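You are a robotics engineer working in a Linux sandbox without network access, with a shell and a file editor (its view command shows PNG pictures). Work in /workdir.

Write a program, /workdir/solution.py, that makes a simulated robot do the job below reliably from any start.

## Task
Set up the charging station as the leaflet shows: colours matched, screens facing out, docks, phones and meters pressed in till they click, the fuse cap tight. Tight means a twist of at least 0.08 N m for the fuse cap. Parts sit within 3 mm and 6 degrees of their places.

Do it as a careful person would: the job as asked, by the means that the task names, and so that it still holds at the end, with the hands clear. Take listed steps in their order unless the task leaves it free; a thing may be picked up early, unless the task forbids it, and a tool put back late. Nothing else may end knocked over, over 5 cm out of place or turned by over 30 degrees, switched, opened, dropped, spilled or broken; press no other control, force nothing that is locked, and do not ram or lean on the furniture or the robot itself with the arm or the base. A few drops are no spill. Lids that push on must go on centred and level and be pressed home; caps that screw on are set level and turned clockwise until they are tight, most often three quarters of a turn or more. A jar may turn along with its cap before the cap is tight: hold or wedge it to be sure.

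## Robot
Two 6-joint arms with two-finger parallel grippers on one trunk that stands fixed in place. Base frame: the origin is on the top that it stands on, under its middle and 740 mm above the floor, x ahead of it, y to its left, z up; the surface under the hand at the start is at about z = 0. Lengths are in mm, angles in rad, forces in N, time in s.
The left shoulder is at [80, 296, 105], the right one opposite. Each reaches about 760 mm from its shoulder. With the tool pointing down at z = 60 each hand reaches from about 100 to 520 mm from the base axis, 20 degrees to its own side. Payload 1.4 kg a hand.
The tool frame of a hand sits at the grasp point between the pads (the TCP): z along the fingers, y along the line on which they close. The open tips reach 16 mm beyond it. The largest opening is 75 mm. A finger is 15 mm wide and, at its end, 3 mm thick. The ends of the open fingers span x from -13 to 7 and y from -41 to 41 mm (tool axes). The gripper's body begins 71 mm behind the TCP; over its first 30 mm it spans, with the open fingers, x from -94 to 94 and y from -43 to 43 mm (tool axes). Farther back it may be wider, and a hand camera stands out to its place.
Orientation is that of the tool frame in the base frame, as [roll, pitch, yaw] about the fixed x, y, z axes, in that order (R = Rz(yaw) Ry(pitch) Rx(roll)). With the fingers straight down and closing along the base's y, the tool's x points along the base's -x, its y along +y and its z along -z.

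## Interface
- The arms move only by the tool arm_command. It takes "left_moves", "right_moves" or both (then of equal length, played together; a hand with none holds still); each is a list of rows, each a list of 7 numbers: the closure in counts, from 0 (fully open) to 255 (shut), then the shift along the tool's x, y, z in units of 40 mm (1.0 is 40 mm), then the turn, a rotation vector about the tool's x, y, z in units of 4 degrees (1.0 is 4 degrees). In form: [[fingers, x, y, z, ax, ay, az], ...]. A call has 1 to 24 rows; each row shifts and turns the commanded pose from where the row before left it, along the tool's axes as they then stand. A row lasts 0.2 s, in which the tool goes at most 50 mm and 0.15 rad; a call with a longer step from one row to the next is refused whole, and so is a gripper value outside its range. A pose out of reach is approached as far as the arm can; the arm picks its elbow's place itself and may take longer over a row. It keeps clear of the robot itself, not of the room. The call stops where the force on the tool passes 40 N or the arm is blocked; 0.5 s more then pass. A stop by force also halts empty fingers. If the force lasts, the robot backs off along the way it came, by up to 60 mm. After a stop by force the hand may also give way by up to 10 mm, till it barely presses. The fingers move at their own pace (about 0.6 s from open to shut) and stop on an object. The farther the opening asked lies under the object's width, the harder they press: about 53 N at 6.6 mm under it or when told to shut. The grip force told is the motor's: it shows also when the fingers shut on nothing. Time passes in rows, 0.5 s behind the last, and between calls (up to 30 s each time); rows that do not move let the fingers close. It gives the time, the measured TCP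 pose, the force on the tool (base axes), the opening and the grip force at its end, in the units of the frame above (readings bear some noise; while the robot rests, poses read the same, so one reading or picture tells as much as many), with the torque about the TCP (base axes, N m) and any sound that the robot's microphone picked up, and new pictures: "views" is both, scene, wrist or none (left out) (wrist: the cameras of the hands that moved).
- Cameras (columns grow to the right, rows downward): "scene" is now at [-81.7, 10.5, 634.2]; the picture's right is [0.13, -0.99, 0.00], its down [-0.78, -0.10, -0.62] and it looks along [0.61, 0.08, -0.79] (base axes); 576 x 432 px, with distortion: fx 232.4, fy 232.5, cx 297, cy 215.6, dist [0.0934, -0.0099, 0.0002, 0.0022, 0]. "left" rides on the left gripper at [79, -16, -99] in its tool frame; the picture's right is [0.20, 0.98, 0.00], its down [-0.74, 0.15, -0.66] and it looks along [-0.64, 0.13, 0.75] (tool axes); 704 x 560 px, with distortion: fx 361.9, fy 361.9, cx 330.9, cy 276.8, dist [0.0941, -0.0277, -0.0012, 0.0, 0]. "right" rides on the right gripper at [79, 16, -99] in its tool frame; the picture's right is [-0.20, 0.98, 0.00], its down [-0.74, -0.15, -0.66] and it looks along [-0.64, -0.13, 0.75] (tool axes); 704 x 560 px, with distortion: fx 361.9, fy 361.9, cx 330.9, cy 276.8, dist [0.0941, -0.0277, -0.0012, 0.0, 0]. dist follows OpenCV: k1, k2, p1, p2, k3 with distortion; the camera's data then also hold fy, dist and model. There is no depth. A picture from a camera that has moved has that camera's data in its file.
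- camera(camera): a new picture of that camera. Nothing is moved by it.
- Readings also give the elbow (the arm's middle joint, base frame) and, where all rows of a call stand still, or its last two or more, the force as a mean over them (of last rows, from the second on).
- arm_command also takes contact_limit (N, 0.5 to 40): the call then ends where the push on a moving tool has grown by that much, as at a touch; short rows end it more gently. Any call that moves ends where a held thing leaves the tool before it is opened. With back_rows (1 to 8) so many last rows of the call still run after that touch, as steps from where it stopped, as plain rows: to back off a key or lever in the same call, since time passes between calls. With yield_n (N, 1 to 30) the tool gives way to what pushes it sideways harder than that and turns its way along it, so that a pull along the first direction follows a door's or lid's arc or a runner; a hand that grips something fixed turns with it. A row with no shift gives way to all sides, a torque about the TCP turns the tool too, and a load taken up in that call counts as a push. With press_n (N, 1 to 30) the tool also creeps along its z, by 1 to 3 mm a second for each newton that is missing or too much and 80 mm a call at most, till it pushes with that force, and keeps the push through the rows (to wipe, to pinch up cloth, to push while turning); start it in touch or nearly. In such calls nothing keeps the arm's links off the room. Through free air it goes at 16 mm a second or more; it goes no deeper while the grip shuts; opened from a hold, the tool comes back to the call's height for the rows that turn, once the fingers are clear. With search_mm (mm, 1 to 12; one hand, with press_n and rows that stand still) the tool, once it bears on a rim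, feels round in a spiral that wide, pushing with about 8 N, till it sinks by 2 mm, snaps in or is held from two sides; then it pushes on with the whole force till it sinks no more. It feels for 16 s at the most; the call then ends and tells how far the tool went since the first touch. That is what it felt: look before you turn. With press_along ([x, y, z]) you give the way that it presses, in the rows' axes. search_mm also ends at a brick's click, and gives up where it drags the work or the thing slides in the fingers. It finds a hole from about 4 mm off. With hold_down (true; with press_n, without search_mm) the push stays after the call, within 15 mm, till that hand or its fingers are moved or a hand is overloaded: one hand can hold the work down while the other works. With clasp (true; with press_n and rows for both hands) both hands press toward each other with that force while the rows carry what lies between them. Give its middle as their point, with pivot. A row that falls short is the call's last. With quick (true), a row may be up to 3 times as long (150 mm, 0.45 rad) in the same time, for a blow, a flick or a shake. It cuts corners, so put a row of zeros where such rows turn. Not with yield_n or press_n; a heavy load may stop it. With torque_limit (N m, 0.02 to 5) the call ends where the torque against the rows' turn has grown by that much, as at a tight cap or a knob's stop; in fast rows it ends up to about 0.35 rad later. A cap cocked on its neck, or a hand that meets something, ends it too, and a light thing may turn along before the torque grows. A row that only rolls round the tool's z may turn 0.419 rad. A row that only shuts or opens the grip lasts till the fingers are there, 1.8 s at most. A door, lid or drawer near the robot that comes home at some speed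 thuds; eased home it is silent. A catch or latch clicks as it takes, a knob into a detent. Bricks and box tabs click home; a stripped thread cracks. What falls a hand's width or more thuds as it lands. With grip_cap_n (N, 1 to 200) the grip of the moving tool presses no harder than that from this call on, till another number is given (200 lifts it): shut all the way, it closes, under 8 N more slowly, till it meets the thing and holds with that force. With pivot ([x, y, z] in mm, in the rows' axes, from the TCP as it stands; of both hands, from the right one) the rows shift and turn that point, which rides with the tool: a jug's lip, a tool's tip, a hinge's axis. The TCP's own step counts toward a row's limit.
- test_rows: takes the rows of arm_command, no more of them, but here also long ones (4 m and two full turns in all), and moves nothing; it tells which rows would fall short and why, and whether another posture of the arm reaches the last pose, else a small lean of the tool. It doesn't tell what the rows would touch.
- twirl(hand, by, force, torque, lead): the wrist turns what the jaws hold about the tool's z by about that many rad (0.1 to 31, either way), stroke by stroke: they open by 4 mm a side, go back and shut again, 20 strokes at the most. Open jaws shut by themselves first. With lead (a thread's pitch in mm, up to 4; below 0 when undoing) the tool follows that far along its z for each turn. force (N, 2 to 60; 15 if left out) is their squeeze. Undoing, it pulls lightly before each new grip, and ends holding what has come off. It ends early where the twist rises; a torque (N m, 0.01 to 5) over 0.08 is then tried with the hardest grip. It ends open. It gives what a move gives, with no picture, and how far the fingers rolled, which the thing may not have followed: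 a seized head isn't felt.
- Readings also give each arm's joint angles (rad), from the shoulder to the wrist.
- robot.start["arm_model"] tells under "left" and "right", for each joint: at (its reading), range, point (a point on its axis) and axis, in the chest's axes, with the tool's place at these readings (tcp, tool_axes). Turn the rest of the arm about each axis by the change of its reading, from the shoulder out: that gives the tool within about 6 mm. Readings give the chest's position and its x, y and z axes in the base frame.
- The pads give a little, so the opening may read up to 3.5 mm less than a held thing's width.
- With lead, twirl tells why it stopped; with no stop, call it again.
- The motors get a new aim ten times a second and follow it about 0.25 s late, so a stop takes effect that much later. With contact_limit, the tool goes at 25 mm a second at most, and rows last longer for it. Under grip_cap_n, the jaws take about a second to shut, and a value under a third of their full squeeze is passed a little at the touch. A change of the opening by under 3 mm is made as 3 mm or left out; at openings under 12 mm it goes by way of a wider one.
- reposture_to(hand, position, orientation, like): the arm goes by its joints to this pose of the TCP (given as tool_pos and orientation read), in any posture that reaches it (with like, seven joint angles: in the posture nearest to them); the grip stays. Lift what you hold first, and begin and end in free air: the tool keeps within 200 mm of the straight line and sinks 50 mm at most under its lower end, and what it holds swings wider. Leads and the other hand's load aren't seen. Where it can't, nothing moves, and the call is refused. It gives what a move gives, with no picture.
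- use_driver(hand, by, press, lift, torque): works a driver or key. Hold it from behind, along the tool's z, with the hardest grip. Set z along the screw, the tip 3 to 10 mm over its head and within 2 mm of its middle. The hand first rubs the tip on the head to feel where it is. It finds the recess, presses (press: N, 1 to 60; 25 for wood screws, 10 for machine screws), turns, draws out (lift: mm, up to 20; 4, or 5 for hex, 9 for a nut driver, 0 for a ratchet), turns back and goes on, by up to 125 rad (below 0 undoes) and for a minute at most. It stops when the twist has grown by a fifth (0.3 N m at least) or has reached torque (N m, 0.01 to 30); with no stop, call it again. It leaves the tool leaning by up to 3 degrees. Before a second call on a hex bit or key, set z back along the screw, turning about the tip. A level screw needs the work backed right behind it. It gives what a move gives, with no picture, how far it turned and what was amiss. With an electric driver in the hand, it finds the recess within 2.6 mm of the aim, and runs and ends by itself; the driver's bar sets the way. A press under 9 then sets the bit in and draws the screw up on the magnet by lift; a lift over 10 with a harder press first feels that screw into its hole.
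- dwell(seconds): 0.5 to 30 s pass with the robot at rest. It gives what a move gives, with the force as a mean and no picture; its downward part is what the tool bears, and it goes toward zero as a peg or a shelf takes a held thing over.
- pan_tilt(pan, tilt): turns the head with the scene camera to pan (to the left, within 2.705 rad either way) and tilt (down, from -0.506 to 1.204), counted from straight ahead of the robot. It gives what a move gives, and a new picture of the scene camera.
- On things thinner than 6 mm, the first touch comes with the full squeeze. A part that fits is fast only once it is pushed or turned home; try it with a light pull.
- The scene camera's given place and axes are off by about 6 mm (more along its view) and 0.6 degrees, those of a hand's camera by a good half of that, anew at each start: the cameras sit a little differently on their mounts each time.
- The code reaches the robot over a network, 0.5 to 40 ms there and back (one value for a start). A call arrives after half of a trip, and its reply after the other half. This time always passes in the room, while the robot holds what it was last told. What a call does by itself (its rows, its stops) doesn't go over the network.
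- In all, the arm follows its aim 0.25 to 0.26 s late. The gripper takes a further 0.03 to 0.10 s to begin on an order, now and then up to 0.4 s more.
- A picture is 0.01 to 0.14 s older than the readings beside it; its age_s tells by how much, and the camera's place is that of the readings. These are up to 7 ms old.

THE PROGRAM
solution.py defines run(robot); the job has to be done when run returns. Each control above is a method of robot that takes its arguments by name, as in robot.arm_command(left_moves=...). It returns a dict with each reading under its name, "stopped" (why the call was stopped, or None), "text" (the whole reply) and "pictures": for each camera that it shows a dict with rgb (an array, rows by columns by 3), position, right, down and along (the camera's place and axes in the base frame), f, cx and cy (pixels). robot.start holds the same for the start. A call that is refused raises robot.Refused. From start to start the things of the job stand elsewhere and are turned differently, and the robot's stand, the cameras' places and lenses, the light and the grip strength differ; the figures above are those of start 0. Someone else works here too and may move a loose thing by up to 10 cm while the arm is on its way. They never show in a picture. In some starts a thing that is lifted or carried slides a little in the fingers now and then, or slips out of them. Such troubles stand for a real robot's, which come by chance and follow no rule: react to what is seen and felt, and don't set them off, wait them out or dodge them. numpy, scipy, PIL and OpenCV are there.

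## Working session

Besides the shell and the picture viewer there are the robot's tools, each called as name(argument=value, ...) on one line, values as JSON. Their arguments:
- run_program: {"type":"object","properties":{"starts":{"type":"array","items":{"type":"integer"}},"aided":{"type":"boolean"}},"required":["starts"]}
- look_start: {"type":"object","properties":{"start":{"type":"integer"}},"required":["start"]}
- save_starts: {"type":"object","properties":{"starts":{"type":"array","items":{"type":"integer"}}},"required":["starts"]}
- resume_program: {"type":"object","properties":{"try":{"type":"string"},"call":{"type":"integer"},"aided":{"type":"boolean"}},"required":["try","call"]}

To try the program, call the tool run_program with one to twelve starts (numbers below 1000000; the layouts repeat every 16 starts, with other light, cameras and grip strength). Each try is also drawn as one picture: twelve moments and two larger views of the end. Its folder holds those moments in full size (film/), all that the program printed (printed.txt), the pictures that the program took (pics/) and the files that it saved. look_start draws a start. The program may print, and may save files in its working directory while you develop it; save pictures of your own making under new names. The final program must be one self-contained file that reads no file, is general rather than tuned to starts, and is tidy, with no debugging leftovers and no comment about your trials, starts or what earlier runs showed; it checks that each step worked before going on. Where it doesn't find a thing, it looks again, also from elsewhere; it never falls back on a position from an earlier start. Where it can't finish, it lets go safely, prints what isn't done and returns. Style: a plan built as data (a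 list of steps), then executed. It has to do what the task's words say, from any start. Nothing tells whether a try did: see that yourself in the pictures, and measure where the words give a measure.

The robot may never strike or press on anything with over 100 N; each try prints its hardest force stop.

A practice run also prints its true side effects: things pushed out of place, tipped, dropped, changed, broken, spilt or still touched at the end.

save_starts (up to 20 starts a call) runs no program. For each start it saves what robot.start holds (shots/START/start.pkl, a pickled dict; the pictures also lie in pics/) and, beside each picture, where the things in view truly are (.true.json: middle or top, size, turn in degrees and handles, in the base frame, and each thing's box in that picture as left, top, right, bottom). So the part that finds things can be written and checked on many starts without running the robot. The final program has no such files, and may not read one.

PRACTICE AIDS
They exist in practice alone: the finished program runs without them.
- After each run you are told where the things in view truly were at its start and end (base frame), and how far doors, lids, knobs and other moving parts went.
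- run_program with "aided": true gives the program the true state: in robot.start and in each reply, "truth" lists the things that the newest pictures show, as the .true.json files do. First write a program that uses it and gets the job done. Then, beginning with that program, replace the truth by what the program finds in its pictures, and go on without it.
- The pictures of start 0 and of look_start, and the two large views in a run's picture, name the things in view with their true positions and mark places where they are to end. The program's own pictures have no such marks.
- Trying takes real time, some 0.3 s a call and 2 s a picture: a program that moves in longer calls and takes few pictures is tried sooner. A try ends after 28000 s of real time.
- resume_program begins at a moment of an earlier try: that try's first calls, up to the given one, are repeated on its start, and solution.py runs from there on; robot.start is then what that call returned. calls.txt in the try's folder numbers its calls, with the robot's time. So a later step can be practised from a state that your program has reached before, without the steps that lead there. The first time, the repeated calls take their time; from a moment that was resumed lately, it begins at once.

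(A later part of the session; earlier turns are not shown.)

```bash
cd /workdir && cat src/45_arm.py src/50_survey.py
```

```text
# ---------------------------------------------------------------- moving an arm

STIFFNESS = np.array([78, 78, 78, 10, 10, 10.0])
FRICTION = np.array([5.8, 20.5, 13.5, 13.5, 13, 11]) / 1000
SAG = np.array([0, 1, 5, 10, 5, 5]) / 1000
BACKLASH = np.array([3.3, 0.8, 0.4, 1.1, 2.4, 2.1]) / 1000
SHOULDER, WRIST = np.array([[0, 1, 0, 0, 0, 0], [0, 0, 0, 1, 1, 0]])
WIDEST = 75.0
PINCH = np.array([-1.0, 0.0, 6.0])


class Arm:
    """One arm. q is what its motors read and aim what they were told; errors turn q into the true angles."""

    def __init__(self, robot, side):
        self.robot, self.side, self.chain = robot, side, Chain(robot.start, side)
        self.errors = np.array([np.zeros(6), SAG, BACKLASH, np.zeros(6)])
        self.slack, self.closure, self.sounds = np.zeros(6), 0.0, []
        self.held, self.in_hand = None, None
        self.read(robot.start)
        self.aim = self.q.copy()
        self.gains = View(robot.start["pictures"][side]).gains
        self.nominal_mount = inv(self.chain.forward(self.q)[0][0]) @ View(robot.start["pictures"][side]).T
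        self.mount, self.mount_support = self.nominal_mount, 0.5
        self.parked = self.solve(pose((220, 380 if side == "left" else -320, 280), tool_axes(15 * (side == "left"), 45)))[0][0]

    def read(self, reply):
        self.reply = reply
        value = lambda name: np.array(reply[f"{self.side}_{name}"], float)
        q = value("joint angles")[JOINTS]
        told = pose(value("tool_pos"), Rotation.from_euler("xyz", value("orientation")).as_matrix())
        T, noise = self.chain.forward(q)[0][0], np.repeat([0.12, 0.0006], 3)
        J = self.chain.jacobian(q)[0] / noise[:, None]
        miss = (gap(T, told).reshape(2, 3) @ T[:3, :3].T).ravel() / noise
        self.q = q + np.linalg.solve(J.T @ J + np.eye(6) / 0.0006 ** 2, J.T @ miss)
        self.opening, self.force = float(value("finger_gap")), value("contact_force")

    def error_terms(self, q, slack):
        """What each kind of error (offset, sag, backlash, local rest) is multiplied with."""
        q = np.atleast_2d(q)
        return np.stack([np.ones_like(q), self.chain.own_weight(q), -slack + 0 * q, np.ones_like(q)], 1)

    def true_angles(self, q, slack):
        return q + (self.error_terms(q, slack) * self.errors).sum(1)

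    def motor_angles(self, true, slack=0.0):
        return true - (self.error_terms(true, slack) * self.errors).sum(1)

    @property
    def angles(self):
        return self.true_angles(self.q, self.slack)[0]

    @property
    def tool(self):
        return self.chain.forward(self.angles)[0][0]

    @property
    def foot(self):
        """The point that pushes, in the tool frame."""
        return self.in_hand[:3, 3] if self.held else PINCH

    def blinds(self):
        """What hides things from the hand's camera, as (shape, pose in the hand, margin)."""
        hand = [(finger_shape(round(self.opening)) + PALM, np.eye(4), 1.5)]
        return hand + [(self.held.shape, self.in_hand, 1.5)] if self.held else hand

    def solve(self, T):
        """True joint angles for tool poses, and how far their motors stay from the ends of their ranges."""
        true, margin = self.chain.inverse(T)
        return true, np.minimum(margin + 0.02, self.chain.margin(true - self.errors[0]))

    def send(self, aims, opening=None, look=False, **options):
        """Plays one row for each of the aims. Gives why the arm was stopped, if it was."""
        if opening is not None:
            self.closure = float(np.clip(255 * (1 - opening / WIDEST), 0, 255))
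        aims = np.clip(aims, self.chain.range[:, 0] + 0.004, self.chain.range[:, 1] - 0.004)
        for first in range(0, len(aims), 24):
            part = aims[first:first + 24]
            poses = self.chain.forward(np.r_[[self.aim], part])[0]
            rows = [[self.closure, *(gap(A, B) / np.repeat([40, np.radians(4)], 3)).tolist()]
                    for A, B in zip(poses, poses[1:])]
            views = "wrist" if look and first + 24 >= len(aims) else "none"
            before = self.q
            self.take(self.robot.arm_command(**{self.side + "_moves": rows}, views=views, **options))
            stopped = self.reply["stopped"] or ("out of reach" if "out of reach" in self.reply["text"] else None)
            self.track_slack(before, [] if stopped else part)
            self.aim = self.q.copy() if stopped else part[-1]
            if stopped:
                return stopped
        return None

    def track_slack(self, start, aims):
        """Notes on which side of its backlash each joint lies, from how far it has gone since it last turned round."""
        at, way = start, np.zeros(6)
        for aim in aims:
            dragged = np.clip(at, aim - FRICTION, aim + FRICTION)
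            back = (dragged - at) * way < 0
            self.slack = np.clip(self.slack + back * (at - start) / BACKLASH, -1, 1)
            start, way, at = np.where(back, at, start), np.where(dragged == at, way, dragged - at), dragged
        self.slack = np.clip(self.slack + (self.q - start) / np.maximum(BACKLASH, 0.0015), -1, 1)

    def take(self, reply):
        self.read(reply)
        self.sounds += [line for line in reply["text"].lower().splitlines() if line.startswith("heard")]

    def rows(self, path, pace=1.0):
        """Aims along a path of aims, at a share of full speed, starting and ending gently."""
        path = np.asarray(path)
        pieces = np.maximum(np.ceil(abs(np.diff(path, axis=0)).max(1) / 0.03).astype(int), 1)
        path = np.concatenate([np.linspace(a, b, n, endpoint=False) for a, b, n in zip(path, path[1:], pieces)] + [path[-1:]])
        T = self.chain.forward(path)[0]
        turn = Rotation.from_matrix(T[:-1, :3, :3].transpose(0, 2, 1) @ T[1:, :3, :3]).magnitude()
        cost = np.max([norm(np.diff(T[:, :3, 3], axis=0)) / 45, turn / 0.135, abs(np.diff(path, axis=0)).max(1) / 0.2], 0)
        cost = np.r_[0, np.cumsum(cost + 1e-9)]
        for count in itertools.count(1):
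            speeds = np.minimum(pace, np.minimum(0.4 * np.arange(1, count + 1), 0.12 * 2.2 ** np.arange(count)[::-1].clip(0, 9)))
            if speeds.sum() >= cost[-1]:
                marks = np.cumsum(speeds) / speeds.sum() * cost[-1]
                return np.stack([np.interp(marks, cost, column) for column in path.T], 1)

    def lead(self, path):
        """Aims for true joint angles: each motor that has to move leads by what friction takes."""
        way, trail, aims = np.zeros(6), self.angles, []
        for true, motor in zip(path, self.motor_angles(path)):
            moves = abs(true - trail) > 0.0012
            way, trail = np.where(moves, np.sign(true - trail), way), np.where(moves, true, trail)
            aims.append(np.where(way, motor + way * (FRICTION + self.errors[2]), self.q))
        return np.array(aims)

    def play(self, aims, rest=1, **options):
        """Sends aims, splitting steps that are too long."""
        T = self.chain.forward(np.r_[[self.aim], aims])[0]
        steps = [gap(A, B) for A, B in zip(T, T[1:])]
        counts = [int(max(norm(d[:3]) / 48, norm(d[3:]) / 0.143)) + 1 for d in steps]
        aims = np.concatenate([np.linspace(a, b, n + 1)[1:] for a, b, n in zip([self.aim, *aims], aims, counts)])
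        return self.send(np.r_[aims, np.tile(aims[-1], (rest, 1))], **options)

    def follow(self, path, pace=1.0, **options):
        """Moves through true joint angles."""
        return self.play(self.lead(self.rows(np.r_[[self.angles], np.reshape(path, (-1, 6))], 0.85 * pace)), **options)

    def line(self, goal):
        """Joint angles along the straight way of the tool to a pose."""
        here = self.tool
        count = int(max(norm(gap(here, goal)[:3]) / 12, norm(gap(here, goal)[3:]) / 0.1)) + 1
        return self.solve([between(here, goal, (k + 1) / count) for k in range(count)])[0]

    def reach(self, goal, within=1.5):
        """Goes slowly to a nearby pose, and once more if the pinch is not there."""
        for _ in range(2):
            if self.follow(self.line(goal), 0.2) or norm(apply(goal, PINCH) - apply(self.tool, PINCH)) < within:
                break

    def sight(self, point):
        """The turns of the shoulder and of two wrist joints that bring the foot to a point."""
        J = self.chain.jacobian(self.angles, self.foot)[0, :3] * (SHOULDER + WRIST)
        return np.linalg.pinv(J) @ (point - apply(self.tool, self.foot))

    def steer(self, point):
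        """Turns the wrist until the shoulder alone can lower the foot on to a point."""
        for _ in range(6):
            turn = self.sight(point) * WRIST
            way = np.sign(turn) * (abs(turn) > 0.003)
            if not way.any():
                return
            lag = np.clip((self.aim - self.q) * way, FRICTION, 1.6 * FRICTION)
            self.send([self.q + way * (abs(turn) + lag + BACKLASH * (1 - way * self.slack))] * 2)

    def lower(self, point, beyond, **options):
        """Lowers the foot by the shoulder alone, while friction holds the other joints."""
        turn = self.sight(point - beyond * Z) * SHOULDER
        return self.send([self.q + share * turn + FRICTION * SHOULDER for share in (0.4, 0.7, 1, 1)], **options)

    def press(self, true, forces, **options):
        """Aims at joint angles and, beyond them, as far as makes the foot push with each of the forces in turn."""
        torques = np.reshape(forces, (-1, 3)) @ self.chain.jacobian(true, self.foot)[0, :3] / 1000
        bends = (1 / STIFFNESS + self.errors[1]) * torques + np.tanh(torques / (2 * FRICTION * STIFFNESS)) * FRICTION
        return self.play(self.motor_angles(true) + bends, **options)

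    def set_fingers(self, opening, **options):
        return self.send([self.aim], opening, **options)

    def settle(self):
        """Aims the motors where they stand. That ends any push, and the drift that the rows gather."""
        self.aim = self.q.copy()
        T = self.chain.forward(self.aim)[0][0]
        self.take(self.robot.reposture_to(hand=self.side, position=T[:3, 3].tolist(), like=np.insert(self.aim, 2, 0).tolist(),
                                          orientation=Rotation.from_matrix(T[:3, :3]).as_euler("xyz").tolist()))

# ---------------------------------------------------------------- calibration

ERROR_DOUBT = np.array([[45, 40, 30, 45, 45, 70], [0.1, 1.5, 2.5, 6, 6, 3], [1.2, 1, 1, 1.2, 1.2, 1.2], [2.5, 2, 2.5, 4, 4, 4]]) / 1000
HEAD_DOUBT, HEAD_TURN = spread((5, 5, 9), 0.6), spread(1.0, 0.15)


class Survey:
    """A Kalman filter over the errors of both arms and of the head camera, and over the poses of all things."""

    def __init__(self, arms, things):
        self.arms, self.things, self.head = arms, things, np.zeros(6)
        self.cov = block_diag(*map(self.first_doubt, arms), HEAD_DOUBT, np.zeros((6 * len(things),) * 2))
        sizes = [ERROR_DOUBT.size] * len(arms) + [6] * (len(things) + 1)
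        self.slot = {key: np.arange(end - size, end) for key, size, end in zip([*arms, None, *things], sizes, np.cumsum(sizes))}
        self.last = {arm: arm.q for arm in arms}

    @staticmethod
    def first_doubt(arm):
        """The joints may be far off, but in such a way that the fingertips are not."""
        cov = np.diag(ERROR_DOUBT.ravel() ** 2)
        H = np.tile(arm.chain.jacobian(arm.q)[0, :3], 4) * arm.error_terms(arm.q, 0.0).ravel()
        return cov - cov @ H.T @ np.linalg.solve(H @ cov @ H.T + 7 ** 2 * np.eye(3), H @ cov)

    def put(self, thing, T, cov, on=None):
        """Starts afresh with a thing at T, give or take cov. It shares the doubt of what it stands on."""
        own, base = self.slot[thing], self.slot[on]
        A = carry_over(inv(on.T) @ T) if on else np.zeros((6, 6))
        shared = A @ self.cov[base]
        self.cov[own], self.cov[:, own] = shared, shared.T
        self.cov[np.ix_(own, own)] = shared[:, base] @ A.T + cov
        thing.T = T

    def view(self, picture, arm=None):
        """A view from the head or an arm as it stands. The arm's local error fades with the way that it has gone."""
        view = View(picture, arm.gains if arm else None)
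        view.arm = arm
        if arm:
            local, keep = self.slot[arm][-6:], 0.93 * np.exp(-norm(arm.q - self.last[arm]) / 0.6)
            self.cov[local] *= keep
            self.cov[:, local] *= keep
            self.cov[local, local] += (1 - keep ** 2) * ERROR_DOUBT[-1] ** 2
            arm.errors[-1] *= keep
            view.q, view.terms, self.last[arm] = arm.q, arm.error_terms(arm.q, arm.slack)[0], arm.q
        else:
            self.cov[np.ix_(self.slot[None], self.slot[None])] += HEAD_TURN
        self.locate(view)
        return view

    def locate(self, view):
        """Sets the view's pose, and how it moves with each of its errors."""
        arm = view.arm
        if not arm:
            view.T, view.slopes = view.read @ step(self.head), np.eye(6)
            return
        true = view.q + (view.terms * arm.errors).sum(0)
        tool = arm.chain.forward(true)[0][0]
        view.T = tool @ arm.mount
        J = block_diag(view.T[:3, :3].T, view.T[:3, :3].T) @ arm.chain.jacobian(true, arm.mount[:3, 3])[0]
        view.slopes = np.tile(J, 4) * view.terms.ravel()
        view.blinds = [(shape, tool @ T, grow) for shape, T, grow in arm.blinds()]

    def slopes(self, view, thing):
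        """How the pose that a thing has in a view changes with the unknowns."""
        H = np.zeros((6, len(self.cov)))
        H[:, self.slot[view.arm]] = -carry_over(inv(view.T) @ thing.T) @ view.slopes
        H[:, self.slot[thing]] = np.eye(6)
        return H

    def doubt(self, view, thing):
        H = self.slopes(view, thing)
        return H @ self.cov @ H.T

    def sway(self, thing, against):
        """The doubt in mm of a thing's place on the bench, measured from another."""
        H = np.c_[np.eye(6), -carry_over(inv(against.T) @ thing.T)][:2]
        both = np.r_[self.slot[thing], self.slot[against]]
        return np.sqrt(abs(np.trace(H @ self.cov[np.ix_(both, both)] @ H.T)))

    def learn(self, view, thing, fit):
        weight = np.linalg.solve(np.eye(6) + fit.info @ thing.roughness, fit.info)
        seen, done = inv(view.T) @ fit.T, np.zeros(len(self.cov))
        for _ in range(3):
            H = self.slopes(view, thing)
            gain = self.cov @ H.T @ np.linalg.solve(np.eye(6) + weight @ H @ self.cov @ H.T, weight)
            change = gain @ (gap(thing.T, view.T @ seen) + H @ done) - done
            done += change
            self.head = self.head + change[self.slot[None]]
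            for arm in self.arms:
                arm.errors = arm.errors + change[self.slot[arm]].reshape(-1, 6)
            for other in self.things:
                other.T = None if other.T is None else other.T @ step(change[self.slot[other]])
            self.locate(view)
        self.cov -= gain @ H @ self.cov
        self.cov = (self.cov + self.cov.T) / 2
```

```bash
cd /workdir && cat src/55_room.py src/60_route.py
```

```text
# ---------------------------------------------------------------- things, seats and free space

FREE = 14.0


def block(x, y, z, T=np.eye(4)):
    """A box between the given bounds, as the pose of its middle and its half sizes."""
    low, high = np.array([x, y, z], float).T
    return T @ pose((low + high) / 2), (high - low) / 2


def depth_in(P, T, half):
    """How far points lie outside a box (below 0: inside)."""
    d = abs((P - T[:3, 3].astype(P.dtype)) @ T[:3, :3].astype(P.dtype)) - half.astype(P.dtype)
    out = np.maximum(d, 0)
    return np.sqrt(np.einsum("...k,...k", out, out)) + np.minimum(np.maximum(np.maximum(d[..., 0], d[..., 1]), d[..., 2]), 0)


def skin(T, half, spacing, radius=0.0):
    """Balls (x, y, z, radius) over the surface of a box."""
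    grid = np.array(list(itertools.product(*[np.linspace(-1, 1, int(2 * h / spacing) + 2) for h in half])))
    P = apply(T, grid[abs(grid).max(1) == 1] * half)
    return np.c_[P, np.full(len(P), radius)]


@functools.lru_cache
def hand_balls(side, opening):
    """Groups of balls that cover a hand: each finger, the body and the camera."""
    finger = []
    for z in np.arange(14.5, -60, -4.5):
        far = np.interp(-z, (-14.5, 10.2, 48, 60), (-7, -25, -49, -57))
        thick, spare = np.interp(-z, (-14.5, 10.2, 48, 60), (3, 7.5, 23, 26)), np.interp(-z, (0, 60), (0, 2))
        finger += [(x, thick + opening / 2, z, spare) for x in np.linspace(far, 6.3, int((6.3 - far) / 7) + 2)]
        finger += [(x, opening / 2, z, 0) for x in (far, 6.3)]
    body = skin(*block((-89, 3), (-38, 38), (-100, -68)), 13, 9)
    camera = np.array([87, -16 if side == "left" else 16, -108, 26.0])
    stalk = np.linspace((-20, 0, -130, 15), camera - (0, 0, 0, 11), 7)
    motor = [(-44, 0, z, 42) for z in (-115, -140, -166)]
    return [np.array(finger), np.array(finger) * (1, -1, 1, 1), body, np.r_[[camera], stalk, motor]]


class Thing:
    """Anything on the bench. T is its pose (None while its place is unknown) and seat what it stands in."""

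    def __init__(self, name, kind, shape):
        self.name, self.kind, self.shape = name, kind, shape
        self.T = self.seat = None
        self.blocks = [block(*np.c_[solid.points.min(0), solid.points.max(0)]) for solid in shape.solids]
        if kind == "leaflet":
            self.blocks = [block((-3, 60), (-218, 218), (0, 306), pose(R=rot(Y, np.radians(31.8))))]
        self.corners = np.concatenate([solid.points for solid in shape.solids])
        self.middle = (self.corners.min(0) + self.corners.max(0)) / 2
        self.radius = norm(self.corners - self.middle).max()
        self.balls = np.concatenate([skin(T, half, self.radius / 8 + 2) for T, half in self.blocks])
        self.roughness = spread(0.1, 0.06) if kind == "station" else spread(0.3, np.degrees(0.3 / self.radius))


class Seat:
    """A place for a part on a base thing (None: the bench). The part sinks in by depth and needs a push to click."""

    def __init__(self, base, offset, depth=0.0, play=spread((1.5, 1.5, 0.5), (1, 1, 3)), push=0.0):
        self.base, self.offset, self.depth, self.play, self.push = base, offset, depth, play, push

    @property
    def T(self):
        return self.base.T @ self.offset if self.base else self.offset

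    def turned(self, yaw):
        return Seat(self.base, self.offset @ pose(R=rot(Z, yaw)), self.depth, self.play, self.push)


class Room:
    """What an arm has to keep off. The fixed parts are given from the station, which stands among them."""

    AROUND_STATION = [block((-900, 900), (-900, 900), (-200, -STATION_TOP + MAT)),
                      block((330, 500), (-900, 900), (-50, 900)), block((-900, 500), (-800, -630), (-50, 900)),
                      block((-250, 330), (520, 900), (-50, 70)), block((130, 330), (500, 900), (-50, 230)),
                      block((5, 35), (-218, 182), (-40, -26))]
    AROUND_ROBOT = [block((-130, 55), (-50, 50), (0, 700)), block((10, 105), (255, 345), (0, 140)),
                    block((10, 105), (-345, -255), (0, 140))]

    def __init__(self, arm, others, things, survey):
        self.arm, station = arm, things[0]
        self.blocks = [(None, station.T @ T, half) for T, half in self.AROUND_STATION]
        self.blocks += [(None, T, half) for T, half in self.AROUND_ROBOT]
        self.blocks += [(None, *block((-100, 115), (-70, 70), (-215, 20), other.tool)) for other in others]
        for thing in things:
            if thing.T is not None:
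                grow = np.clip(1.5 * survey.sway(thing, station) - 3, 0, 20) * np.array([1, 1, 0.2])
                self.blocks += [(thing, thing.T @ T, half + grow) for T, half in thing.blocks]

    def with_thing(self, thing, T):
        """The same room with one thing elsewhere."""
        room = copy.copy(self)
        room.blocks = [b for b in self.blocks if b[0] is not thing] + [(thing, T @ B, half) for B, half in thing.blocks]
        return room

    def distance(self, T, balls, without=(), limit=40.0, floor=True):
        """How far a group of balls, at each of the poses T, stays from everything (up to a limit)."""
        out = np.full(len(T), limit)
        middle = (balls[:, :3].min(0) + balls[:, :3].max(0)) / 2
        centres, size = T[:, :3, :3] @ middle + T[:, :3, 3], (norm(balls[:, :3] - middle) + balls[:, 3]).max()
        P = (balls[:, :3] @ T[:, :3, :3].transpose(0, 2, 1) + T[:, None, :3, 3]).astype(np.float32)
        for thing, place, half in self.blocks[not floor:]:
            if thing is None or thing not in without:
                near = depth_in(centres, place, half) < size + out
                if near.any():
                    out[near] = np.minimum(out[near], (depth_in(P[near], place, half) - balls[:, 3]).min(1))
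        return out

    def clearance(self, q, opening, load=None, without=()):
        """How far the arm stays from everything. load: a part and its pose in the hand."""
        T, joints, _ = self.arm.chain.forward(q)
        without = (*without, load[0]) if load else without
        out = np.min([self.distance(T, balls, without) for balls in hand_balls(self.arm.side, round(opening))], 0)
        links = np.stack([joints[:, 2], (joints[:, 2] + joints[:, 3]) / 2, joints[:, 3], joints[:, 4]], 1)
        out = np.minimum(out, np.min([depth_in(links, place, half) for _, place, half in self.blocks], (0, 2)) - 42)
        return np.minimum(out, self.distance(T @ load[1], load[0].balls, without)) if load else out

    def way_out(self, T, opening, load=None, rise=0.0, least=1.0):
        """Tool poses that lead from T, first straight up by rise, into free air; None where there are none."""
        start = shifted(T, rise * Z)
        if rise:
            q, margin = self.arm.solve([shifted(T, h * Z) for h in np.linspace(0, rise, 4)])
            if margin.min() < 0.01 or self.clearance(q, opening, without=load[:1] if load else ()).min() < least:
                return None
        back = unit((T[:3, 0] - T[:3, 2]) * (1, 1, 0))
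        ways = unit([Z, Z + 0.5 * back, -T[:3, 2], Z + 1.2 * back, 0.3 * Z + back])
        lengths = np.arange(0, 130, 6.0)
        q, margin = self.arm.solve([shifted(start, way * length) for way in ways for length in lengths])
        clear = np.where(margin > 0.01, self.clearance(q, opening, load), -9).reshape(len(ways), -1)
        fine = np.minimum.accumulate(clear, 1) >= np.minimum(least, clear[:, :1] - 0.3)
        cost = np.where(fine & (clear > FREE + 2), lengths + 8 * np.arange(len(ways))[:, None], np.inf)
        way, length = np.unravel_index(cost.argmin(), cost.shape)
        return [start, shifted(start, ways[way] * lengths[length])] if np.isfinite(cost.min()) and clear[0, 0] > least - 3 else None

    def passable(self, a, b, opening, load, least):
        count = int(travel(a, b) / 14) + 2
        return all(self.clearance(np.linspace(a, b, count)[part], opening, load).min() > least
                   for part in (slice(count // 2 % 6, None, 6), slice(None)))

    def path(self, a, b, opening, load=None):
        """Joint angles that lead from a to b through free air, by at most two corners; None where there are none."""
        least = min(FREE, self.clearance([a, b], opening, load).min() - 2)
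        if self.passable(a, b, opening, load, least):
            return [b]
        chance, count = np.random.default_rng(0), 260
        T = self.arm.chain.forward(a + (b - a) * chance.uniform(-0.2, 1.2, (count, 1)).clip(0, 1))[0]
        T[:, :3, 3] += chance.normal((-0.6, 0, 1), 0.9, (count, 3)) * chance.uniform(20, 110, (count, 1))
        q, margin = self.arm.solve(T)
        q = np.r_[q[margin > 0.03], self.arm.parked + chance.normal(0, 0.3, (30, 6))]
        q = q[(self.clearance(q, opening, load) > FREE + 8) & (self.arm.chain.margin(q) > 0.03)]
        q = q[np.argsort(travel(a, q) + travel(q, b))]
        first, last = [], []
        for corner in q[:90]:
            ends = [self.passable(corner, end, opening, load, least) for end in (a, b)]
            if all(ends):
                return [corner, b]
            pairs = [(corner, other) for other in last if ends[0]] + [(other, corner) for other in first if ends[1]]
            for one, two in sorted(pairs, key=lambda pair: travel(*pair))[:3]:
                if self.passable(one, two, opening, load, least):
                    return [one, two, b]
            first, last = first + [corner] * ends[0], last + [corner] * ends[1]
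        return None


def travel(a, b):
    """Roughly how far the hand goes between two sets of joint angles, in mm."""
    return norm((b - a) * (450, 420, 380, 260, 200, 130))

# ---------------------------------------------------------------- choosing grips

# For each kind of part: the points where it is pinched, the best tilt of the hand, and its width
# across y and across x where it may be gripped that way.
HANDLING = {
    "fuse": ([(0, 0, 27)], 25, 6.3, None), "cap": ([(0, 0, 13)], 20, 22, None),
    "rest": ([(0, 0, 68), (0, 0, 54), (0, 0, 42)], 24, 50, None), "dock": ([(0, 0, 20), (-4, 0, 20)], 32, 40, 28),
    "phone": ([(0, 0, 102), (0, 0, 88), (0, 0, 74)], 24, 58, None), "meter": ([(0, 0, 48)], 32, 24, None),
}
ROUND = ("fuse", "cap")


class Grip:
    """A way for one arm to hold a part: T is the tool's pose in the part's frame."""

    def __init__(self, arm, T, width, cost):
        self.arm, self.T, self.width, self.cost = arm, T, width, cost
        self.opening = min(width + 11, WIDEST)


def grips_for(kind, arm):
    points, best, wide, deep = HANDLING[kind]
    headings = range(0, 360, 15) if kind in ROUND else range(0, 360, 90 if deep else 180)
    grips = []
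    for heading, tilt, (k, point) in itertools.product(headings, range(0, 70, 4), enumerate(points)):
        T = pose(point, tool_axes(heading, tilt)) @ pose(-PINCH)
        width = deep if deep and heading % 180 else wide
        grips.append(Grip(arm, T, width, ((tilt - best) / 25) ** 2 + 0.1 * k + 0.3 * (width != wide)))
    return grips


def foot_in_sight(grip):
    """Whether the hand's camera sees the foot of a part that is held this way, and what lies just under it."""
    Q = apply(inv(grip.arm.mount) @ inv(grip.T), (0, 0, -8))
    return -Q[1] / Q[2] < 0.68


class Router:
    """Finds the grips, and places for a change of grip, by which a part gets from where it is into a seat."""

    def __init__(self, part, rooms):
        self.part, self.rooms = part, rooms
        self.grips = [grip for arm in rooms for grip in grips_for(part.kind, arm)]
        self.poses = np.array([grip.T for grip in self.grips])

    def reach_costs(self, T, seat):
        """For each grip on the part at T: a cost that grows near the ends of the arm's reach."""
        cost = np.full(len(self.grips), np.inf)
        for arm in self.rooms:
            these = np.array([grip.arm is arm for grip in self.grips])
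            tools = T @ self.poses[these]
            raised = tools.copy()
            raised[:, 2, 3] += seat.depth + 15
            margin = np.minimum(arm.solve(tools)[1], arm.solve(raised)[1])
            cost[these] = np.where(margin > 0.04, np.exp(-margin / 0.12), np.inf)
        return cost

    def crowding(self, T, seat, usable):
        """For each usable grip on the part at T: a cost that grows as the open hand nears other things."""
        cost = np.full(len(self.grips), np.inf)
        for arm, opening in {(grip.arm, grip.opening) for grip in self.grips}:
            these = usable & np.array([grip.arm is arm and grip.opening == opening for grip in self.grips])
            if these.any():
                clear = self.rooms[arm].clearance(arm.solve(T @ self.poses[these])[0], opening, without=[self.part])
                cost[these] = np.where(clear > 1.0, 1.5 * np.exp(-clear / 4), np.inf)
        if seat.base and seat is not self.part.seat:
            cost += [0 if foot_in_sight(grip) else 2.5 for grip in self.grips]
        return cost

    def open_to(self, T, seat, grip):
        """Whether the hand gets to and from the part at T, both empty and loaded."""
        room = self.rooms[grip.arm].with_thing(self.part, T)
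        return bool(room.way_out(T @ grip.T, grip.opening)
                    and room.way_out(T @ grip.T, grip.width, (self.part, inv(grip.T)), seat.depth + 5))

    def route(self, goals, stages=(), hops=1):
        """The cheapest list of (grip, seat) that ends in one of the goal seats, or None."""
        seats = [self.part.seat, *goals, *stages]
        poses = [self.part.T] + [seat.T for seat in seats[1:]]
        costs = np.array([self.reach_costs(T, seat) for T, seat in zip(poses, seats)])
        own = np.array([grip.cost for grip in self.grips])
        looked, opened = set(), set()
        for _ in range(400):
            legs = self.cheapest(costs, own, len(goals), hops)
            if legs is None:
                return None
            visits = [(at, g) for g, *ends in legs for at in ends]
            fresh = [at for at, _ in visits if at not in looked]
            if fresh:
                costs[fresh[0]] += self.crowding(poses[fresh[0]], seats[fresh[0]], np.isfinite(costs[fresh[0]]))
                looked.add(fresh[0])
                continue
            for at, g in visits:
                if (at, g) not in opened and not self.open_to(poses[at], seats[at], self.grips[g]):
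                    costs[at, g] = np.inf
                    break
                opened.add((at, g))
            else:
                return [(self.grips[g], seats[end]) for g, _, end in legs]
        return None

    @staticmethod
    def cheapest(costs, own, goals, hops):
        """Legs (grip, from, to) of the cheapest way from place 0 to one of the places 1 to goals."""
        so_far, history = np.r_[0, np.full(len(costs) - 1, np.inf)], []
        for _ in range(hops):
            picks = so_far[:, None] + costs + own
            puts = picks.min(0) + costs
            history.append((picks.argmin(0), puts.argmin(1)))
            so_far = puts.min(1)
            at, best = 1 + so_far[1:1 + goals].argmin(), so_far[1:1 + goals].min()
            so_far[:1 + goals] = np.inf
        if not np.isfinite(best):
            return None
        legs = []
        for origins, grips in history[::-1]:
            legs.insert(0, (grips[at], origins[grips[at]], at))
            at = legs[0][1]
        return legs
```

```bash
cd /workdir && cat src/65_bench.py src/70_job.py src/80_plan.py
```

```text
# ---------------------------------------------------------------- keeping track of the bench

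SLOT_PLAY = {"phone": spread((0.8, 0.8, 0.3), (0.7, 2, 1)), "rest": spread((0.8, 0.8, 0.3), (0.7, 2.5, 1)),
             "meter": spread((1.2, 1.2, 0.5), (5, 5, 4)), "fuse": spread((0.6, 0.6, 0.3), (3, 3, 0.1))}
SNUG = spread((0.25, 0.25, 0.6), (0.4, 0.8, 0.5))
BENCH_TOP = 1.2


class Trouble(Exception):
    """Something did not go as planned."""


def level_doubt(mm, yaw):
    """The doubt of something that stands level on the bench."""
    return spread((mm, mm, 1.0), (0.7, 0.7, yaw))


class Bench:
    """The things of the job and their seats, found and followed in pictures."""

    def __init__(self, robot):
        self.robot, self.arms = robot, [Arm(robot, side) for side in ("left", "right")]
        self.station, self.leaflet = Thing("station", "station", STATION), Thing("leaflet", "leaflet", LEAFLET)
        self.racks = {kind: Thing(kind + " rack", "rack", rack_shape(kind)) for kind in RACKS}
        self.fuse, self.cap = Thing("fuse", "fuse", FUSE), Thing("fuse cap", "cap", CAP)
        self.rests = [Thing("back rest", "rest", REST) for _ in BAYS]
        self.meters = [Thing("meter", "meter", METER) for _ in BAYS]
        self.docks = {bay: Thing(bay + " dock", "dock", dock_shape(bay)) for bay in BAYS}
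        self.phones = {bay: Thing(bay + " phone", "phone", phone_shape(bay)) for bay in BAYS}
        stock = {"phone": self.phones.values(), "rest": self.rests, "meter": [*self.meters, self.fuse]}
        self.things = [self.station, self.leaflet, *self.racks.values(), self.cap, *self.docks.values(),
                       *itertools.chain(*stock.values())]
        for kind, parts in stock.items():
            (_, _, top), feet = RACKS[kind]
            for part, foot in zip(parts, feet):
                part.seat = Seat(self.racks[kind], pose(foot), top - foot[2], SLOT_PLAY[part.kind])
        self.seats = {"fuse": Seat(self.station, pose((*HOLDER, -3)), 12.5, spread((0.3, 0.3, 6), (1, 1, 0.1))),
                      "cap": Seat(self.station, pose((*HOLDER, 8)), 12, spread((0.3, 0.3, 3), (1, 1, 0.1)))}
        for bay, y in BAYS.items():
            for kind, depth, push in (("rest", 10, 0), ("dock", 8, 25), ("meter", 12, 25)):
                self.seats[kind, bay] = Seat(self.station, pose((HOLES[kind][0], y, -depth)), depth, SNUG, push)
            self.seats["phone", bay] = Seat(self.docks[bay], pose((10, 0, 20.1)), 6.4, SNUG, 25)
        self.survey, self.unsure = Survey(self.arms, self.things), {self.racks["phone"]}

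    def room(self, arm):
        return Room(arm, [other for other in self.arms if other is not arm], self.things, self.survey)

    def put(self, thing, T, cov):
        """Notes that a thing stands on the bench at T, with all that is in it."""
        self.survey.put(thing, T, cov)
        for part in self.things:
            if part.seat and part.seat.base is thing:
                self.seat(part, part.seat)
        if thing.kind in HANDLING:
            thing.seat = Seat(None, T)

    def seat(self, part, seat):
        part.seat = seat
        self.survey.put(part, seat.T, seat.play, seat.base)

    def others(self, thing):
        return [(other.shape, other.T, min(1.5 + self.survey.sway(other, thing) / 2, 6)) for other in self.things
                if other is not thing and other.T is not None]

    def see(self, view, thing):
        """Looks for a thing where it is believed to be, and learns from it if it is there."""
        if thing.T is None:
            return False
        doubt = self.survey.doubt(view, thing)
        fit = Fit(view, thing.shape, thing.T, 2 * doubt + 4 * thing.roughness, self.others(thing))
        if np.trace(doubt[:3, :3]) > 30 and fit.support > 0.5:
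            fit = Fit(view, thing.shape, fit.T, 0.2 * doubt + 4 * thing.roughness, self.others(thing))
        return self.accept(view, thing, fit)

    def accept(self, view, thing, fit):
        count, support = {"station": (120, 0.8), "rack": (18, 0.82), "leaflet": (60, 0.5)}.get(thing.kind, (20, 0.65))
        good = fit.count >= count and fit.support >= support
        if good:
            self.survey.learn(view, thing, fit)
        return good

    def head_view(self, pan=0.12, tilt=1.0):
        return self.survey.view(self.robot.pan_tilt(pan=pan, tilt=tilt)["pictures"]["scene"])

    def hand_view(self, arm):
        """A view from the hand, from its last move if that took one, set right by the station if it shows."""
        if arm.side not in (arm.reply.get("pictures") or {}):
            arm.reply = {**arm.reply, "pictures": self.robot.camera(camera=arm.side)["pictures"]}
        view = self.survey.view(arm.reply["pictures"][arm.side], arm)
        view.holds_part = arm.held is not None and self.see_held(view)
        view.shows_station = self.see(view, self.station)
        return view

    def see_held(self, view):
        """Measures how the part sits in the hand."""
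        arm = view.arm
        tool = view.T @ inv(arm.mount)
        back = carry_over(inv(pose(PINCH)) @ arm.in_hand)
        held, view.blinds = view.blinds[1:], view.blinds[:1]
        others = [(thing.shape, thing.T, 1.0) for thing in self.things if thing.T is not None]
        for play in (spread((1.2, 0.7, 1.2), (1.2, 2, 1.5)), spread((4, 1, 4), (2, 8, 3))):
            fit = Fit(view, arm.held.shape, tool @ arm.in_hand, back @ play @ back.T, others)
            if fit.count >= 15 and fit.support > 0.7:
                arm.in_hand = inv(tool) @ fit.T
                self.survey.locate(view)
                return True
        view.blinds += held
        return False

    def mount_camera(self, arm):
        """Finds where the camera sits on the hand, from the fingers in its picture."""
        view = View(arm.reply["pictures"][arm.side], arm.gains)
        view.T, view.blinds = arm.nominal_mount, [(PALM, np.eye(4), 0)]
        A = carry_over(inv(view.T))
        fit = Fit(view, finger_shape(round(arm.opening)), np.eye(4), A @ spread((2, 2, 4), 0.3) @ A.T)
        if fit.support > arm.mount_support:
            arm.mount, arm.mount_support = inv(fit.T) @ arm.nominal_mount, fit.support

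    def spot_station(self, view):
        """Finds the station in a view that may be far off, first by its coloured labels."""
        around = None if self.station.T is None else self.station.T[:3, 3]
        for T in spot_sketch(view, station_sketch(), STATION_TOP, (-8, 0, 8), around)[:2]:
            if around is None:
                self.survey.put(self.station, T, spread((40, 40, 0.3), (0.1, 0.1, 5)))
            doubt = self.survey.doubt(view, self.station) * 0.5
            for shape, share in ((LABELS, 1), (STATION, 0.3), (STATION, 0.05)):
                fit = Fit(view, shape, T, doubt * share, self.others(self.station))
                T = fit.T
            if self.accept(view, self.station, fit):
                return True
        if around is None:
            self.station.T = None
        return False

    def spot_rack(self, view, kind):
        """Finds a rack afresh. Where no match is confirmed by its edges, the best is kept for a closer look."""
        rack = self.racks[kind]
        matches = spot_sketch(view, rack_sketch(kind), MAT, range(-40, 41, 10), None if rack.T is None else rack.T[:3, 3])
        for T in matches + matches[:1]:
            self.put(rack, T, level_doubt(12, 4))
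            if self.see(view, rack):
                return True
        return False

    def blobs(self, view, part):
        """Places on the bench where the view shows something that may be the part, the likeliest first."""
        known = [(apply(thing.T, solid.points), 4 if thing.kind == "station" else 9) for thing in self.things
                 if thing.T is not None and thing is not part and thing.kind not in ("leaflet", "dock")
                 for solid in thing.shape.solids]
        known.append((apply(self.leaflet.T, [(x, y, z) for x, z in ((14, 23), (160, 258)) for y in (-213, 213)]), 0))
        look, size = ("dark", 23) if part.kind == "cap" else (part.name.split()[0], 38)
        return [(score, spot) for score, spot in spot_blobs(view, look, size, 14, known)
                if -600 < spot[1] - self.station.T[1, 3] < 500]

    def identify(self, view, part, spot):
        """Fits a loose part to a blob, trying every way round. Says whether one way is clearly the right one."""
        self.put(part, flat_pose(*spot[:2], BENCH_TOP), level_doubt(7, 0.1 if part.kind in ROUND else 14))
        doubt, others = self.survey.doubt(view, part), self.others(part)
        fits = [Fit(view, part.shape, part.T @ pose(R=rot(Z, yaw)), doubt, others)
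                for yaw in np.radians(range(0, 360, 360 if part.kind in ROUND else 30))]
        best = max(fits, key=lambda fit: fit.support)
        rival = max([fit.support for fit in fits if abs(gap(best.T, fit.T)[5]) > 0.5], default=0)
        if best.support < max(0.75, rival + 0.05) or best.seen < 0.4:
            return False
        self.put(part, flat_pose(*best.T[:2, 3], BENCH_TOP, yaw_of(best.T)), level_doubt(7, 0.1 if part.kind in ROUND else 5))
        return self.accept(view, part, best)

    def sort_phones(self, view):
        """Tells by their colours which phone stands in which slot of the rack."""
        seats = [phone.seat for phone in self.phones.values()]
        rim = [(x, y, z) for x, z in ((0, 124), (-5, 122)) for y in range(-20, 21, 4)]
        pixels = [view.project(apply(seat.T, rim))[None] for seat in seats]
        shares = np.array([[view.sample(uv, colour_maps(view)[bay]).mean() for uv in pixels] for bay in BAYS])
        order = max(itertools.permutations(range(len(BAYS))), key=lambda slots: shares[range(len(BAYS)), slots].sum())
        for phone, slot in zip(self.phones.values(), order):
            self.seat(phone, seats[slot])
        return shares[range(len(BAYS)), order].min() > 0.25

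# ---------------------------------------------------------------- moving about and looking

class Worker(Bench):
    """Moves the arms about the bench and finds what is not where it was believed to be."""

    def travel(self, arm, goal, opening=None, look=False):
        """Takes a hand through free air to joint angles, with the other one out of the way."""
        for other in self.arms:
            if other is not arm and travel(other.angles, other.parked) > 60:
                self.park(other)
        self.move(arm, goal, opening, look)

    def move(self, arm, goal, opening=None, look=False):
        room, load = self.room(arm), (arm.held, arm.in_hand) if arm.held else None
        if room.clearance(arm.angles, arm.opening, load)[0] < FREE - 5:
            way = room.way_out(arm.tool, arm.opening, load, least=-30) or [shifted(arm.tool, 30 * Z)]
            arm.follow(arm.line(way[-1]), 0.3)
        arm.settle()
        path = room.path(arm.angles, goal, max(arm.opening, opening or 0), load)
        if path is None:
            raise Trouble("there is no free way for the hand")
        if arm.follow(path, 0.7 if load else 1.0, opening=opening, look=look):
            raise Trouble("the arm was stopped on its way")

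    def park(self, arm):
        self.move(arm, arm.parked)

    def viewpoints(self, point, distance, arms=None):
        """Places (arm, joint angles) from which a hand sees a point, the best first and each unlike those before."""
        places = []
        for arm in arms or self.arms:
            reach = point - arm.chain.points[0]
            bearing = np.degrees(np.arctan2(reach[1], reach[0]))
            ways = np.array(list(itertools.product(range(-75, 76, 15), range(0, 61, 12), (1, 1.3, 1.7))))
            T = np.array([pose(point, tool_axes(bearing + turn, tilt)) @ pose(-far * distance * Z) for turn, tilt, far in ways])
            q, margin = arm.solve(T)
            fine = margin > 0.08
            fine[fine] = self.room(arm).clearance(q[fine], WIDEST) > 28
            for angles, tool, (_, tilt, far) in zip(q[fine], T[fine], ways[fine]):
                eye, spots = (tool @ arm.mount)[:3, 3], point + 12 * np.r_[np.eye(3), -np.eye(3)[:2]]
                hidden = sum(solid.hides(apply(inv(thing.T), eye), apply(inv(thing.T), spots)) for thing in self.things
                             if thing.T is not None and norm(apply(thing.T, thing.middle) - point) > 20
                             for solid in thing.shape.solids if thing.T[2, 3] + solid.points[:, 2].max() > point[2] + 5)
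                cost = (2 * far + ((tilt - 20) / 30) ** 2 + 4 * np.mean(hidden > 0) + norm(reach) / 150
                        + abs(np.arctan2(tool[1, 0], -tool[0, 0])) * 0.6 + travel(arm.angles, angles) / 1500)
                places.append((cost, arm, angles, eye))
        places.sort(key=lambda place: place[0])
        while places:
            _, arm, angles, eye = places[0]
            yield arm, angles
            places = [place for place in places if norm(place[3] - eye) > 90]

    def views_of(self, point, distance, count, arms=None):
        """Up to count views of a point from different sides."""
        for arm, angles in itertools.islice(self.viewpoints(point, distance, arms), count):
            try:
                self.travel(arm, angles, WIDEST, look=True)
            except Trouble:
                continue
            self.mount_camera(arm)
            yield self.hand_view(arm)

    def head_views(self):
        """Views of the whole bench, with the arms out of the way in one manner after another."""
        for swing, pan, tilt in ((0, 0.12, 1.0), (-0.45, 0.3, 1.1), (0.5, -0.1, 0.9)):
            for arm in self.arms:
                goal = arm.parked + swing * np.eye(6)[0] * (1 if arm.side == "left" else -0.4)
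                if travel(arm.angles, goal) > 60:
                    self.move(arm, goal) if self.station.T is not None else arm.follow(goal, look=True)
            yield self.head_view(pan, tilt)

    def survey_bench(self):
        """Lifts the hands out of the way and finds the station, the racks and the loose parts."""
        for arm in self.arms:
            arm.follow(np.r_[arm.line(pose(arm.tool[:3, 3] + (-10, 0, 75), tool_axes(0, 25))), [arm.parked]], look=True)
            self.mount_camera(arm)
        for view in self.head_views():
            if self.station.T is None:
                if not self.spot_station(view):
                    continue
                self.survey.put(self.leaflet, self.station.T @ pose((145, -15, -36)), spread((4, 45, 1), (0.3, 1, 1)), self.station)
                self.see(view, self.leaflet)
            self.see(view, self.station)
            for kind, rack in self.racks.items():
                if rack.T is None:
                    self.spot_rack(view, kind)
            if self.racks["phone"].T is not None:
                self.sort_phones(view)
            for part in (*self.docks.values(), self.cap):
                for _, spot in self.blobs(view, part)[:1] if part.T is None else []:
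                    self.put(part, flat_pose(*spot[:2], BENCH_TOP), level_doubt(8, 0.1))
                    self.unsure.add(part)
            if all(thing.T is not None for thing in self.things):
                break
        if self.station.T is None:
            raise Trouble("the station was not found")

    def calibrate(self, arm):
        """Lets a hand look at the station until its errors are known."""
        good = 0
        for view in self.views_of(apply(self.station.T, (0, 40 if arm.side == "left" else -70, 0)), 170, 5, [arm]):
            good += view.shows_station or self.spot_station(view)
            self.glance(view)
            if good == 2:
                return
        raise Trouble(f"the {arm.side} hand did not find the station")

    def glance(self, view):
        """Learns from the racks and loose parts that happen to show."""
        for thing in self.things[2:]:
            if thing.T is not None and thing not in self.unsure and not (thing.seat and thing.seat.base) and view.shows(thing):
                self.see(view, thing)

    def find(self, part):
        """Looks at a part from near by, and searches for it if it is not there."""
        for attempt in range(4):
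            if part.T is not None:
                for view in self.views_of(apply(part.T, part.middle), 95, 2):
                    if self.recognise(view, part):
                        return
            self.search(part, attempt)
        raise Trouble(f"the {part.name} was not found")

    def recognise(self, view, part):
        base = part.seat.base
        if base and base.kind == "rack":
            if not self.see(view, base) and not self.spot_rack(view, base.name.split()[0]):
                return False
            if part.kind == "phone" and base in self.unsure and self.sort_phones(view):
                self.unsure.discard(base)
            for other in self.things:
                if other is not part and other.seat and other.seat.base is base:
                    self.see(view, other)
        found = part not in self.unsure and self.see(view, part)
        if not found and not base:
            near = [spot for _, spot in self.blobs(view, part) if norm(spot - part.T[:3, 3]) < 140]
            before = part.T
            found = any(self.identify(view, part, spot) for spot in near[:2])
            if not found:
                self.put(part, before, level_doubt(8, 0.1))
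                self.unsure.add(part)
        if found:
            self.unsure.discard(part)
        return found

    def search(self, part, attempt):
        """Looks over the whole bench for a part, or for the rack that it is in."""
        view = next(itertools.islice(self.head_views(), attempt % 3, None))
        self.see(view, self.station)
        if part.seat and part.seat.base and part.seat.base.kind == "rack":
            self.spot_rack(view, part.seat.base.name.split()[0])
            return
        for _, spot in self.blobs(view, part)[:1]:
            self.put(part, flat_pose(*spot[:2], BENCH_TOP), level_doubt(8, 0.1))
            self.unsure.add(part)


# ---------------------------------------------------------------- handling the parts

class Job(Worker):
    """The steps of the job."""

    def goals(self, part, seat):
        """The seat in each of the ways that the part may be turned in it."""
        turns = range(0, 360, 15) if part.kind in ROUND else (0, 180) if part.kind == "rest" else (0,)
        return [seat.turned(np.radians(turn)) for turn in turns]

    def stages(self, part):
        """Seats where a part can be set down for a change of grip."""
        if part.kind == "rest":
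            free = [self.seats["rest", bay] for bay in BAYS]
            return [turned for seat in free if not self.occupant(seat) for turned in self.goals(part, seat)]
        room = self.room(self.arms[0])
        grid = np.mgrid[-260:-70:30, -330:340:35].reshape(2, -1).T + self.station.T[:2, 3]
        T = np.array([flat_pose(*spot, BENCH_TOP) for spot in grid])
        space = room.distance(T, np.array([[0, 0, 40, 0.0]]), [part], 200, floor=False)
        T = T[(space > 48) & (abs(grid[:, 0] - self.station.T[0, 3] + 186) > 22)]
        return [Seat(None, spot @ pose(R=rot(Z, yaw))) for spot in T for yaw in np.radians((-40, 0, 40))]

    def occupant(self, seat):
        return next((part for part in self.things if part.seat and part.seat.base is seat.base
                     and norm(part.seat.offset[:2, 3] - seat.offset[:2, 3]) < 1), None)

    def route(self, part, seat):
        router = Router(part, {arm: self.room(arm) for arm in self.arms})
        goals = self.goals(part, seat)
        for hops in (1, 2, 3):
            legs = router.route(goals, self.stages(part) if hops > 1 else (), hops)
            if legs:
                return legs
        raise Trouble(f"no grip was found for the {part.name}")

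    def pick(self, part, grip):
        arm, seat = grip.arm, part.seat
        way = self.room(arm).way_out(part.T @ grip.T, grip.opening, least=-1)
        if way is None:
            raise Trouble(f"the way to the {part.name} is blocked")
        self.travel(arm, arm.solve(way[-1])[0][0], grip.opening, look=True)
        planned = part.T
        if not self.recognise(self.hand_view(arm), part):
            raise Trouble(f"the {part.name} is not where it was")
        if norm(gap(planned, part.T) * np.repeat([1, 60], 3)) > 14:
            raise Trouble(f"the {part.name} has moved")
        arm.follow(arm.line(shifted(part.T @ grip.T, 3 * Z)), 0.3, look=True)
        self.see(self.hand_view(arm), part)
        arm.reach(part.T @ grip.T, within=0.9)
        arm.set_fingers(0)
        if abs(arm.opening + 1.5 - grip.width) > 3.5:
            arm.set_fingers(grip.opening)
            raise Trouble(f"the fingers missed the {part.name}")
        arm.held, arm.in_hand, part.T, part.seat = part, inv(arm.tool) @ part.T, None, None
        arm.follow(arm.line(shifted(arm.tool, (seat.depth + 7) * Z)), 0.15, look=True)
        self.check_held(self.hand_view(arm))

    def check_held(self, view):
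        if not view.holds_part:
            raise Trouble(f"the {view.arm.held.name} does not show in the hand")

    def holding(self, arm, seat, height):
        """The tool's pose that holds the part at a height above its place in a seat."""
        return shifted(seat.T, height * Z) @ inv(arm.in_hand)

    def misfit(self, arm, seat):
        """How the held part's foot lies from its place in a seat."""
        return gap(seat.T, arm.tool @ arm.in_hand)

    def look_at(self, arm, seat):
        view = self.hand_view(arm)
        if seat.base and seat.base is not self.station:
            self.see(view, seat.base)
        self.check_held(view)
        return self.misfit(arm, seat)

    def line_up(self, arm, seat):
        """Brings the part's foot just above its hole."""
        for height in (6, 3, 2, 2, 2, 2):
            arm.reach(self.holding(arm, seat, seat.depth + height), arm.in_hand[:3, 3], 1.5 if height > 3 else 0.4)
            miss = self.look_at(arm, seat)
            if norm(miss[:2]) < 0.5 and norm(miss[3:]) < 0.025 and miss[2] < seat.depth + 4.5:
                return

    def place(self, arm, seat):
        part = arm.held
        way = self.room(arm).way_out(self.holding(arm, seat, 0), arm.opening, (part, arm.in_hand), seat.depth + 6, least=-1)
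        if way is None:
            raise Trouble(f"the way to the seat of the {part.name} is blocked")
        self.travel(arm, arm.solve(way[-1])[0][0], look=True)
        self.look_at(arm, seat)
        if seat.depth:
            self.insert(arm, seat)
        else:
            arm.reach(self.holding(arm, seat, 3), within=1.5)
            arm.follow(arm.line(self.holding(arm, seat, -2)), 0.1)
        self.release(arm, seat)

    def insert(self, arm, seat):
        foot = arm.in_hand[:3, 3]
        for attempt in range(4):
            self.line_up(arm, seat)
            arm.follow(arm.line(self.holding(arm, seat, seat.depth - 3)), 0.05, free=False)
            arm.follow(arm.line(self.holding(arm, seat, -1)), 0.08, free=False)
            if self.look_at(arm, seat)[2] < seat.depth - 1.5:
                break
        else:
            raise Trouble(f"the {arm.held.name} did not go into its hole")
        goal = self.holding(arm, seat, 0)
        for force in (5, 10, 15, 20, 25, 0) if seat.push else (3, 0):
            arm.press(goal, force, foot)
        self.look_at(arm, seat)

    def release(self, arm, seat):
        part = arm.held
        opening = arm.opening + 11
        arm.set_fingers(opening)
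        arm.held = None
        self.seat(part, seat)
        way = self.room(arm).way_out(arm.tool, opening, least=-30) or [shifted(arm.tool, 30 * Z)]
        arm.follow(arm.line(way[-1]), 0.25, look=True)
        if not self.see(self.hand_view(arm), part):
            raise Trouble(f"the {part.name} does not show in its place")

    def install(self, part, seat):
        """Brings a part into its seat, by way of other places if need be."""
        for _ in range(4):
            if part in self.unsure or self.survey.sway(part, self.station) > 3.5:
                self.find(part)
            legs = self.route(part, seat)
            self.pick(part, legs[0][0])
            self.place(legs[0][0].arm, legs[0][1])
            if len(legs) == 1:
                return


def run(robot):
    job = Job(robot)
    job.survey_bench()
```

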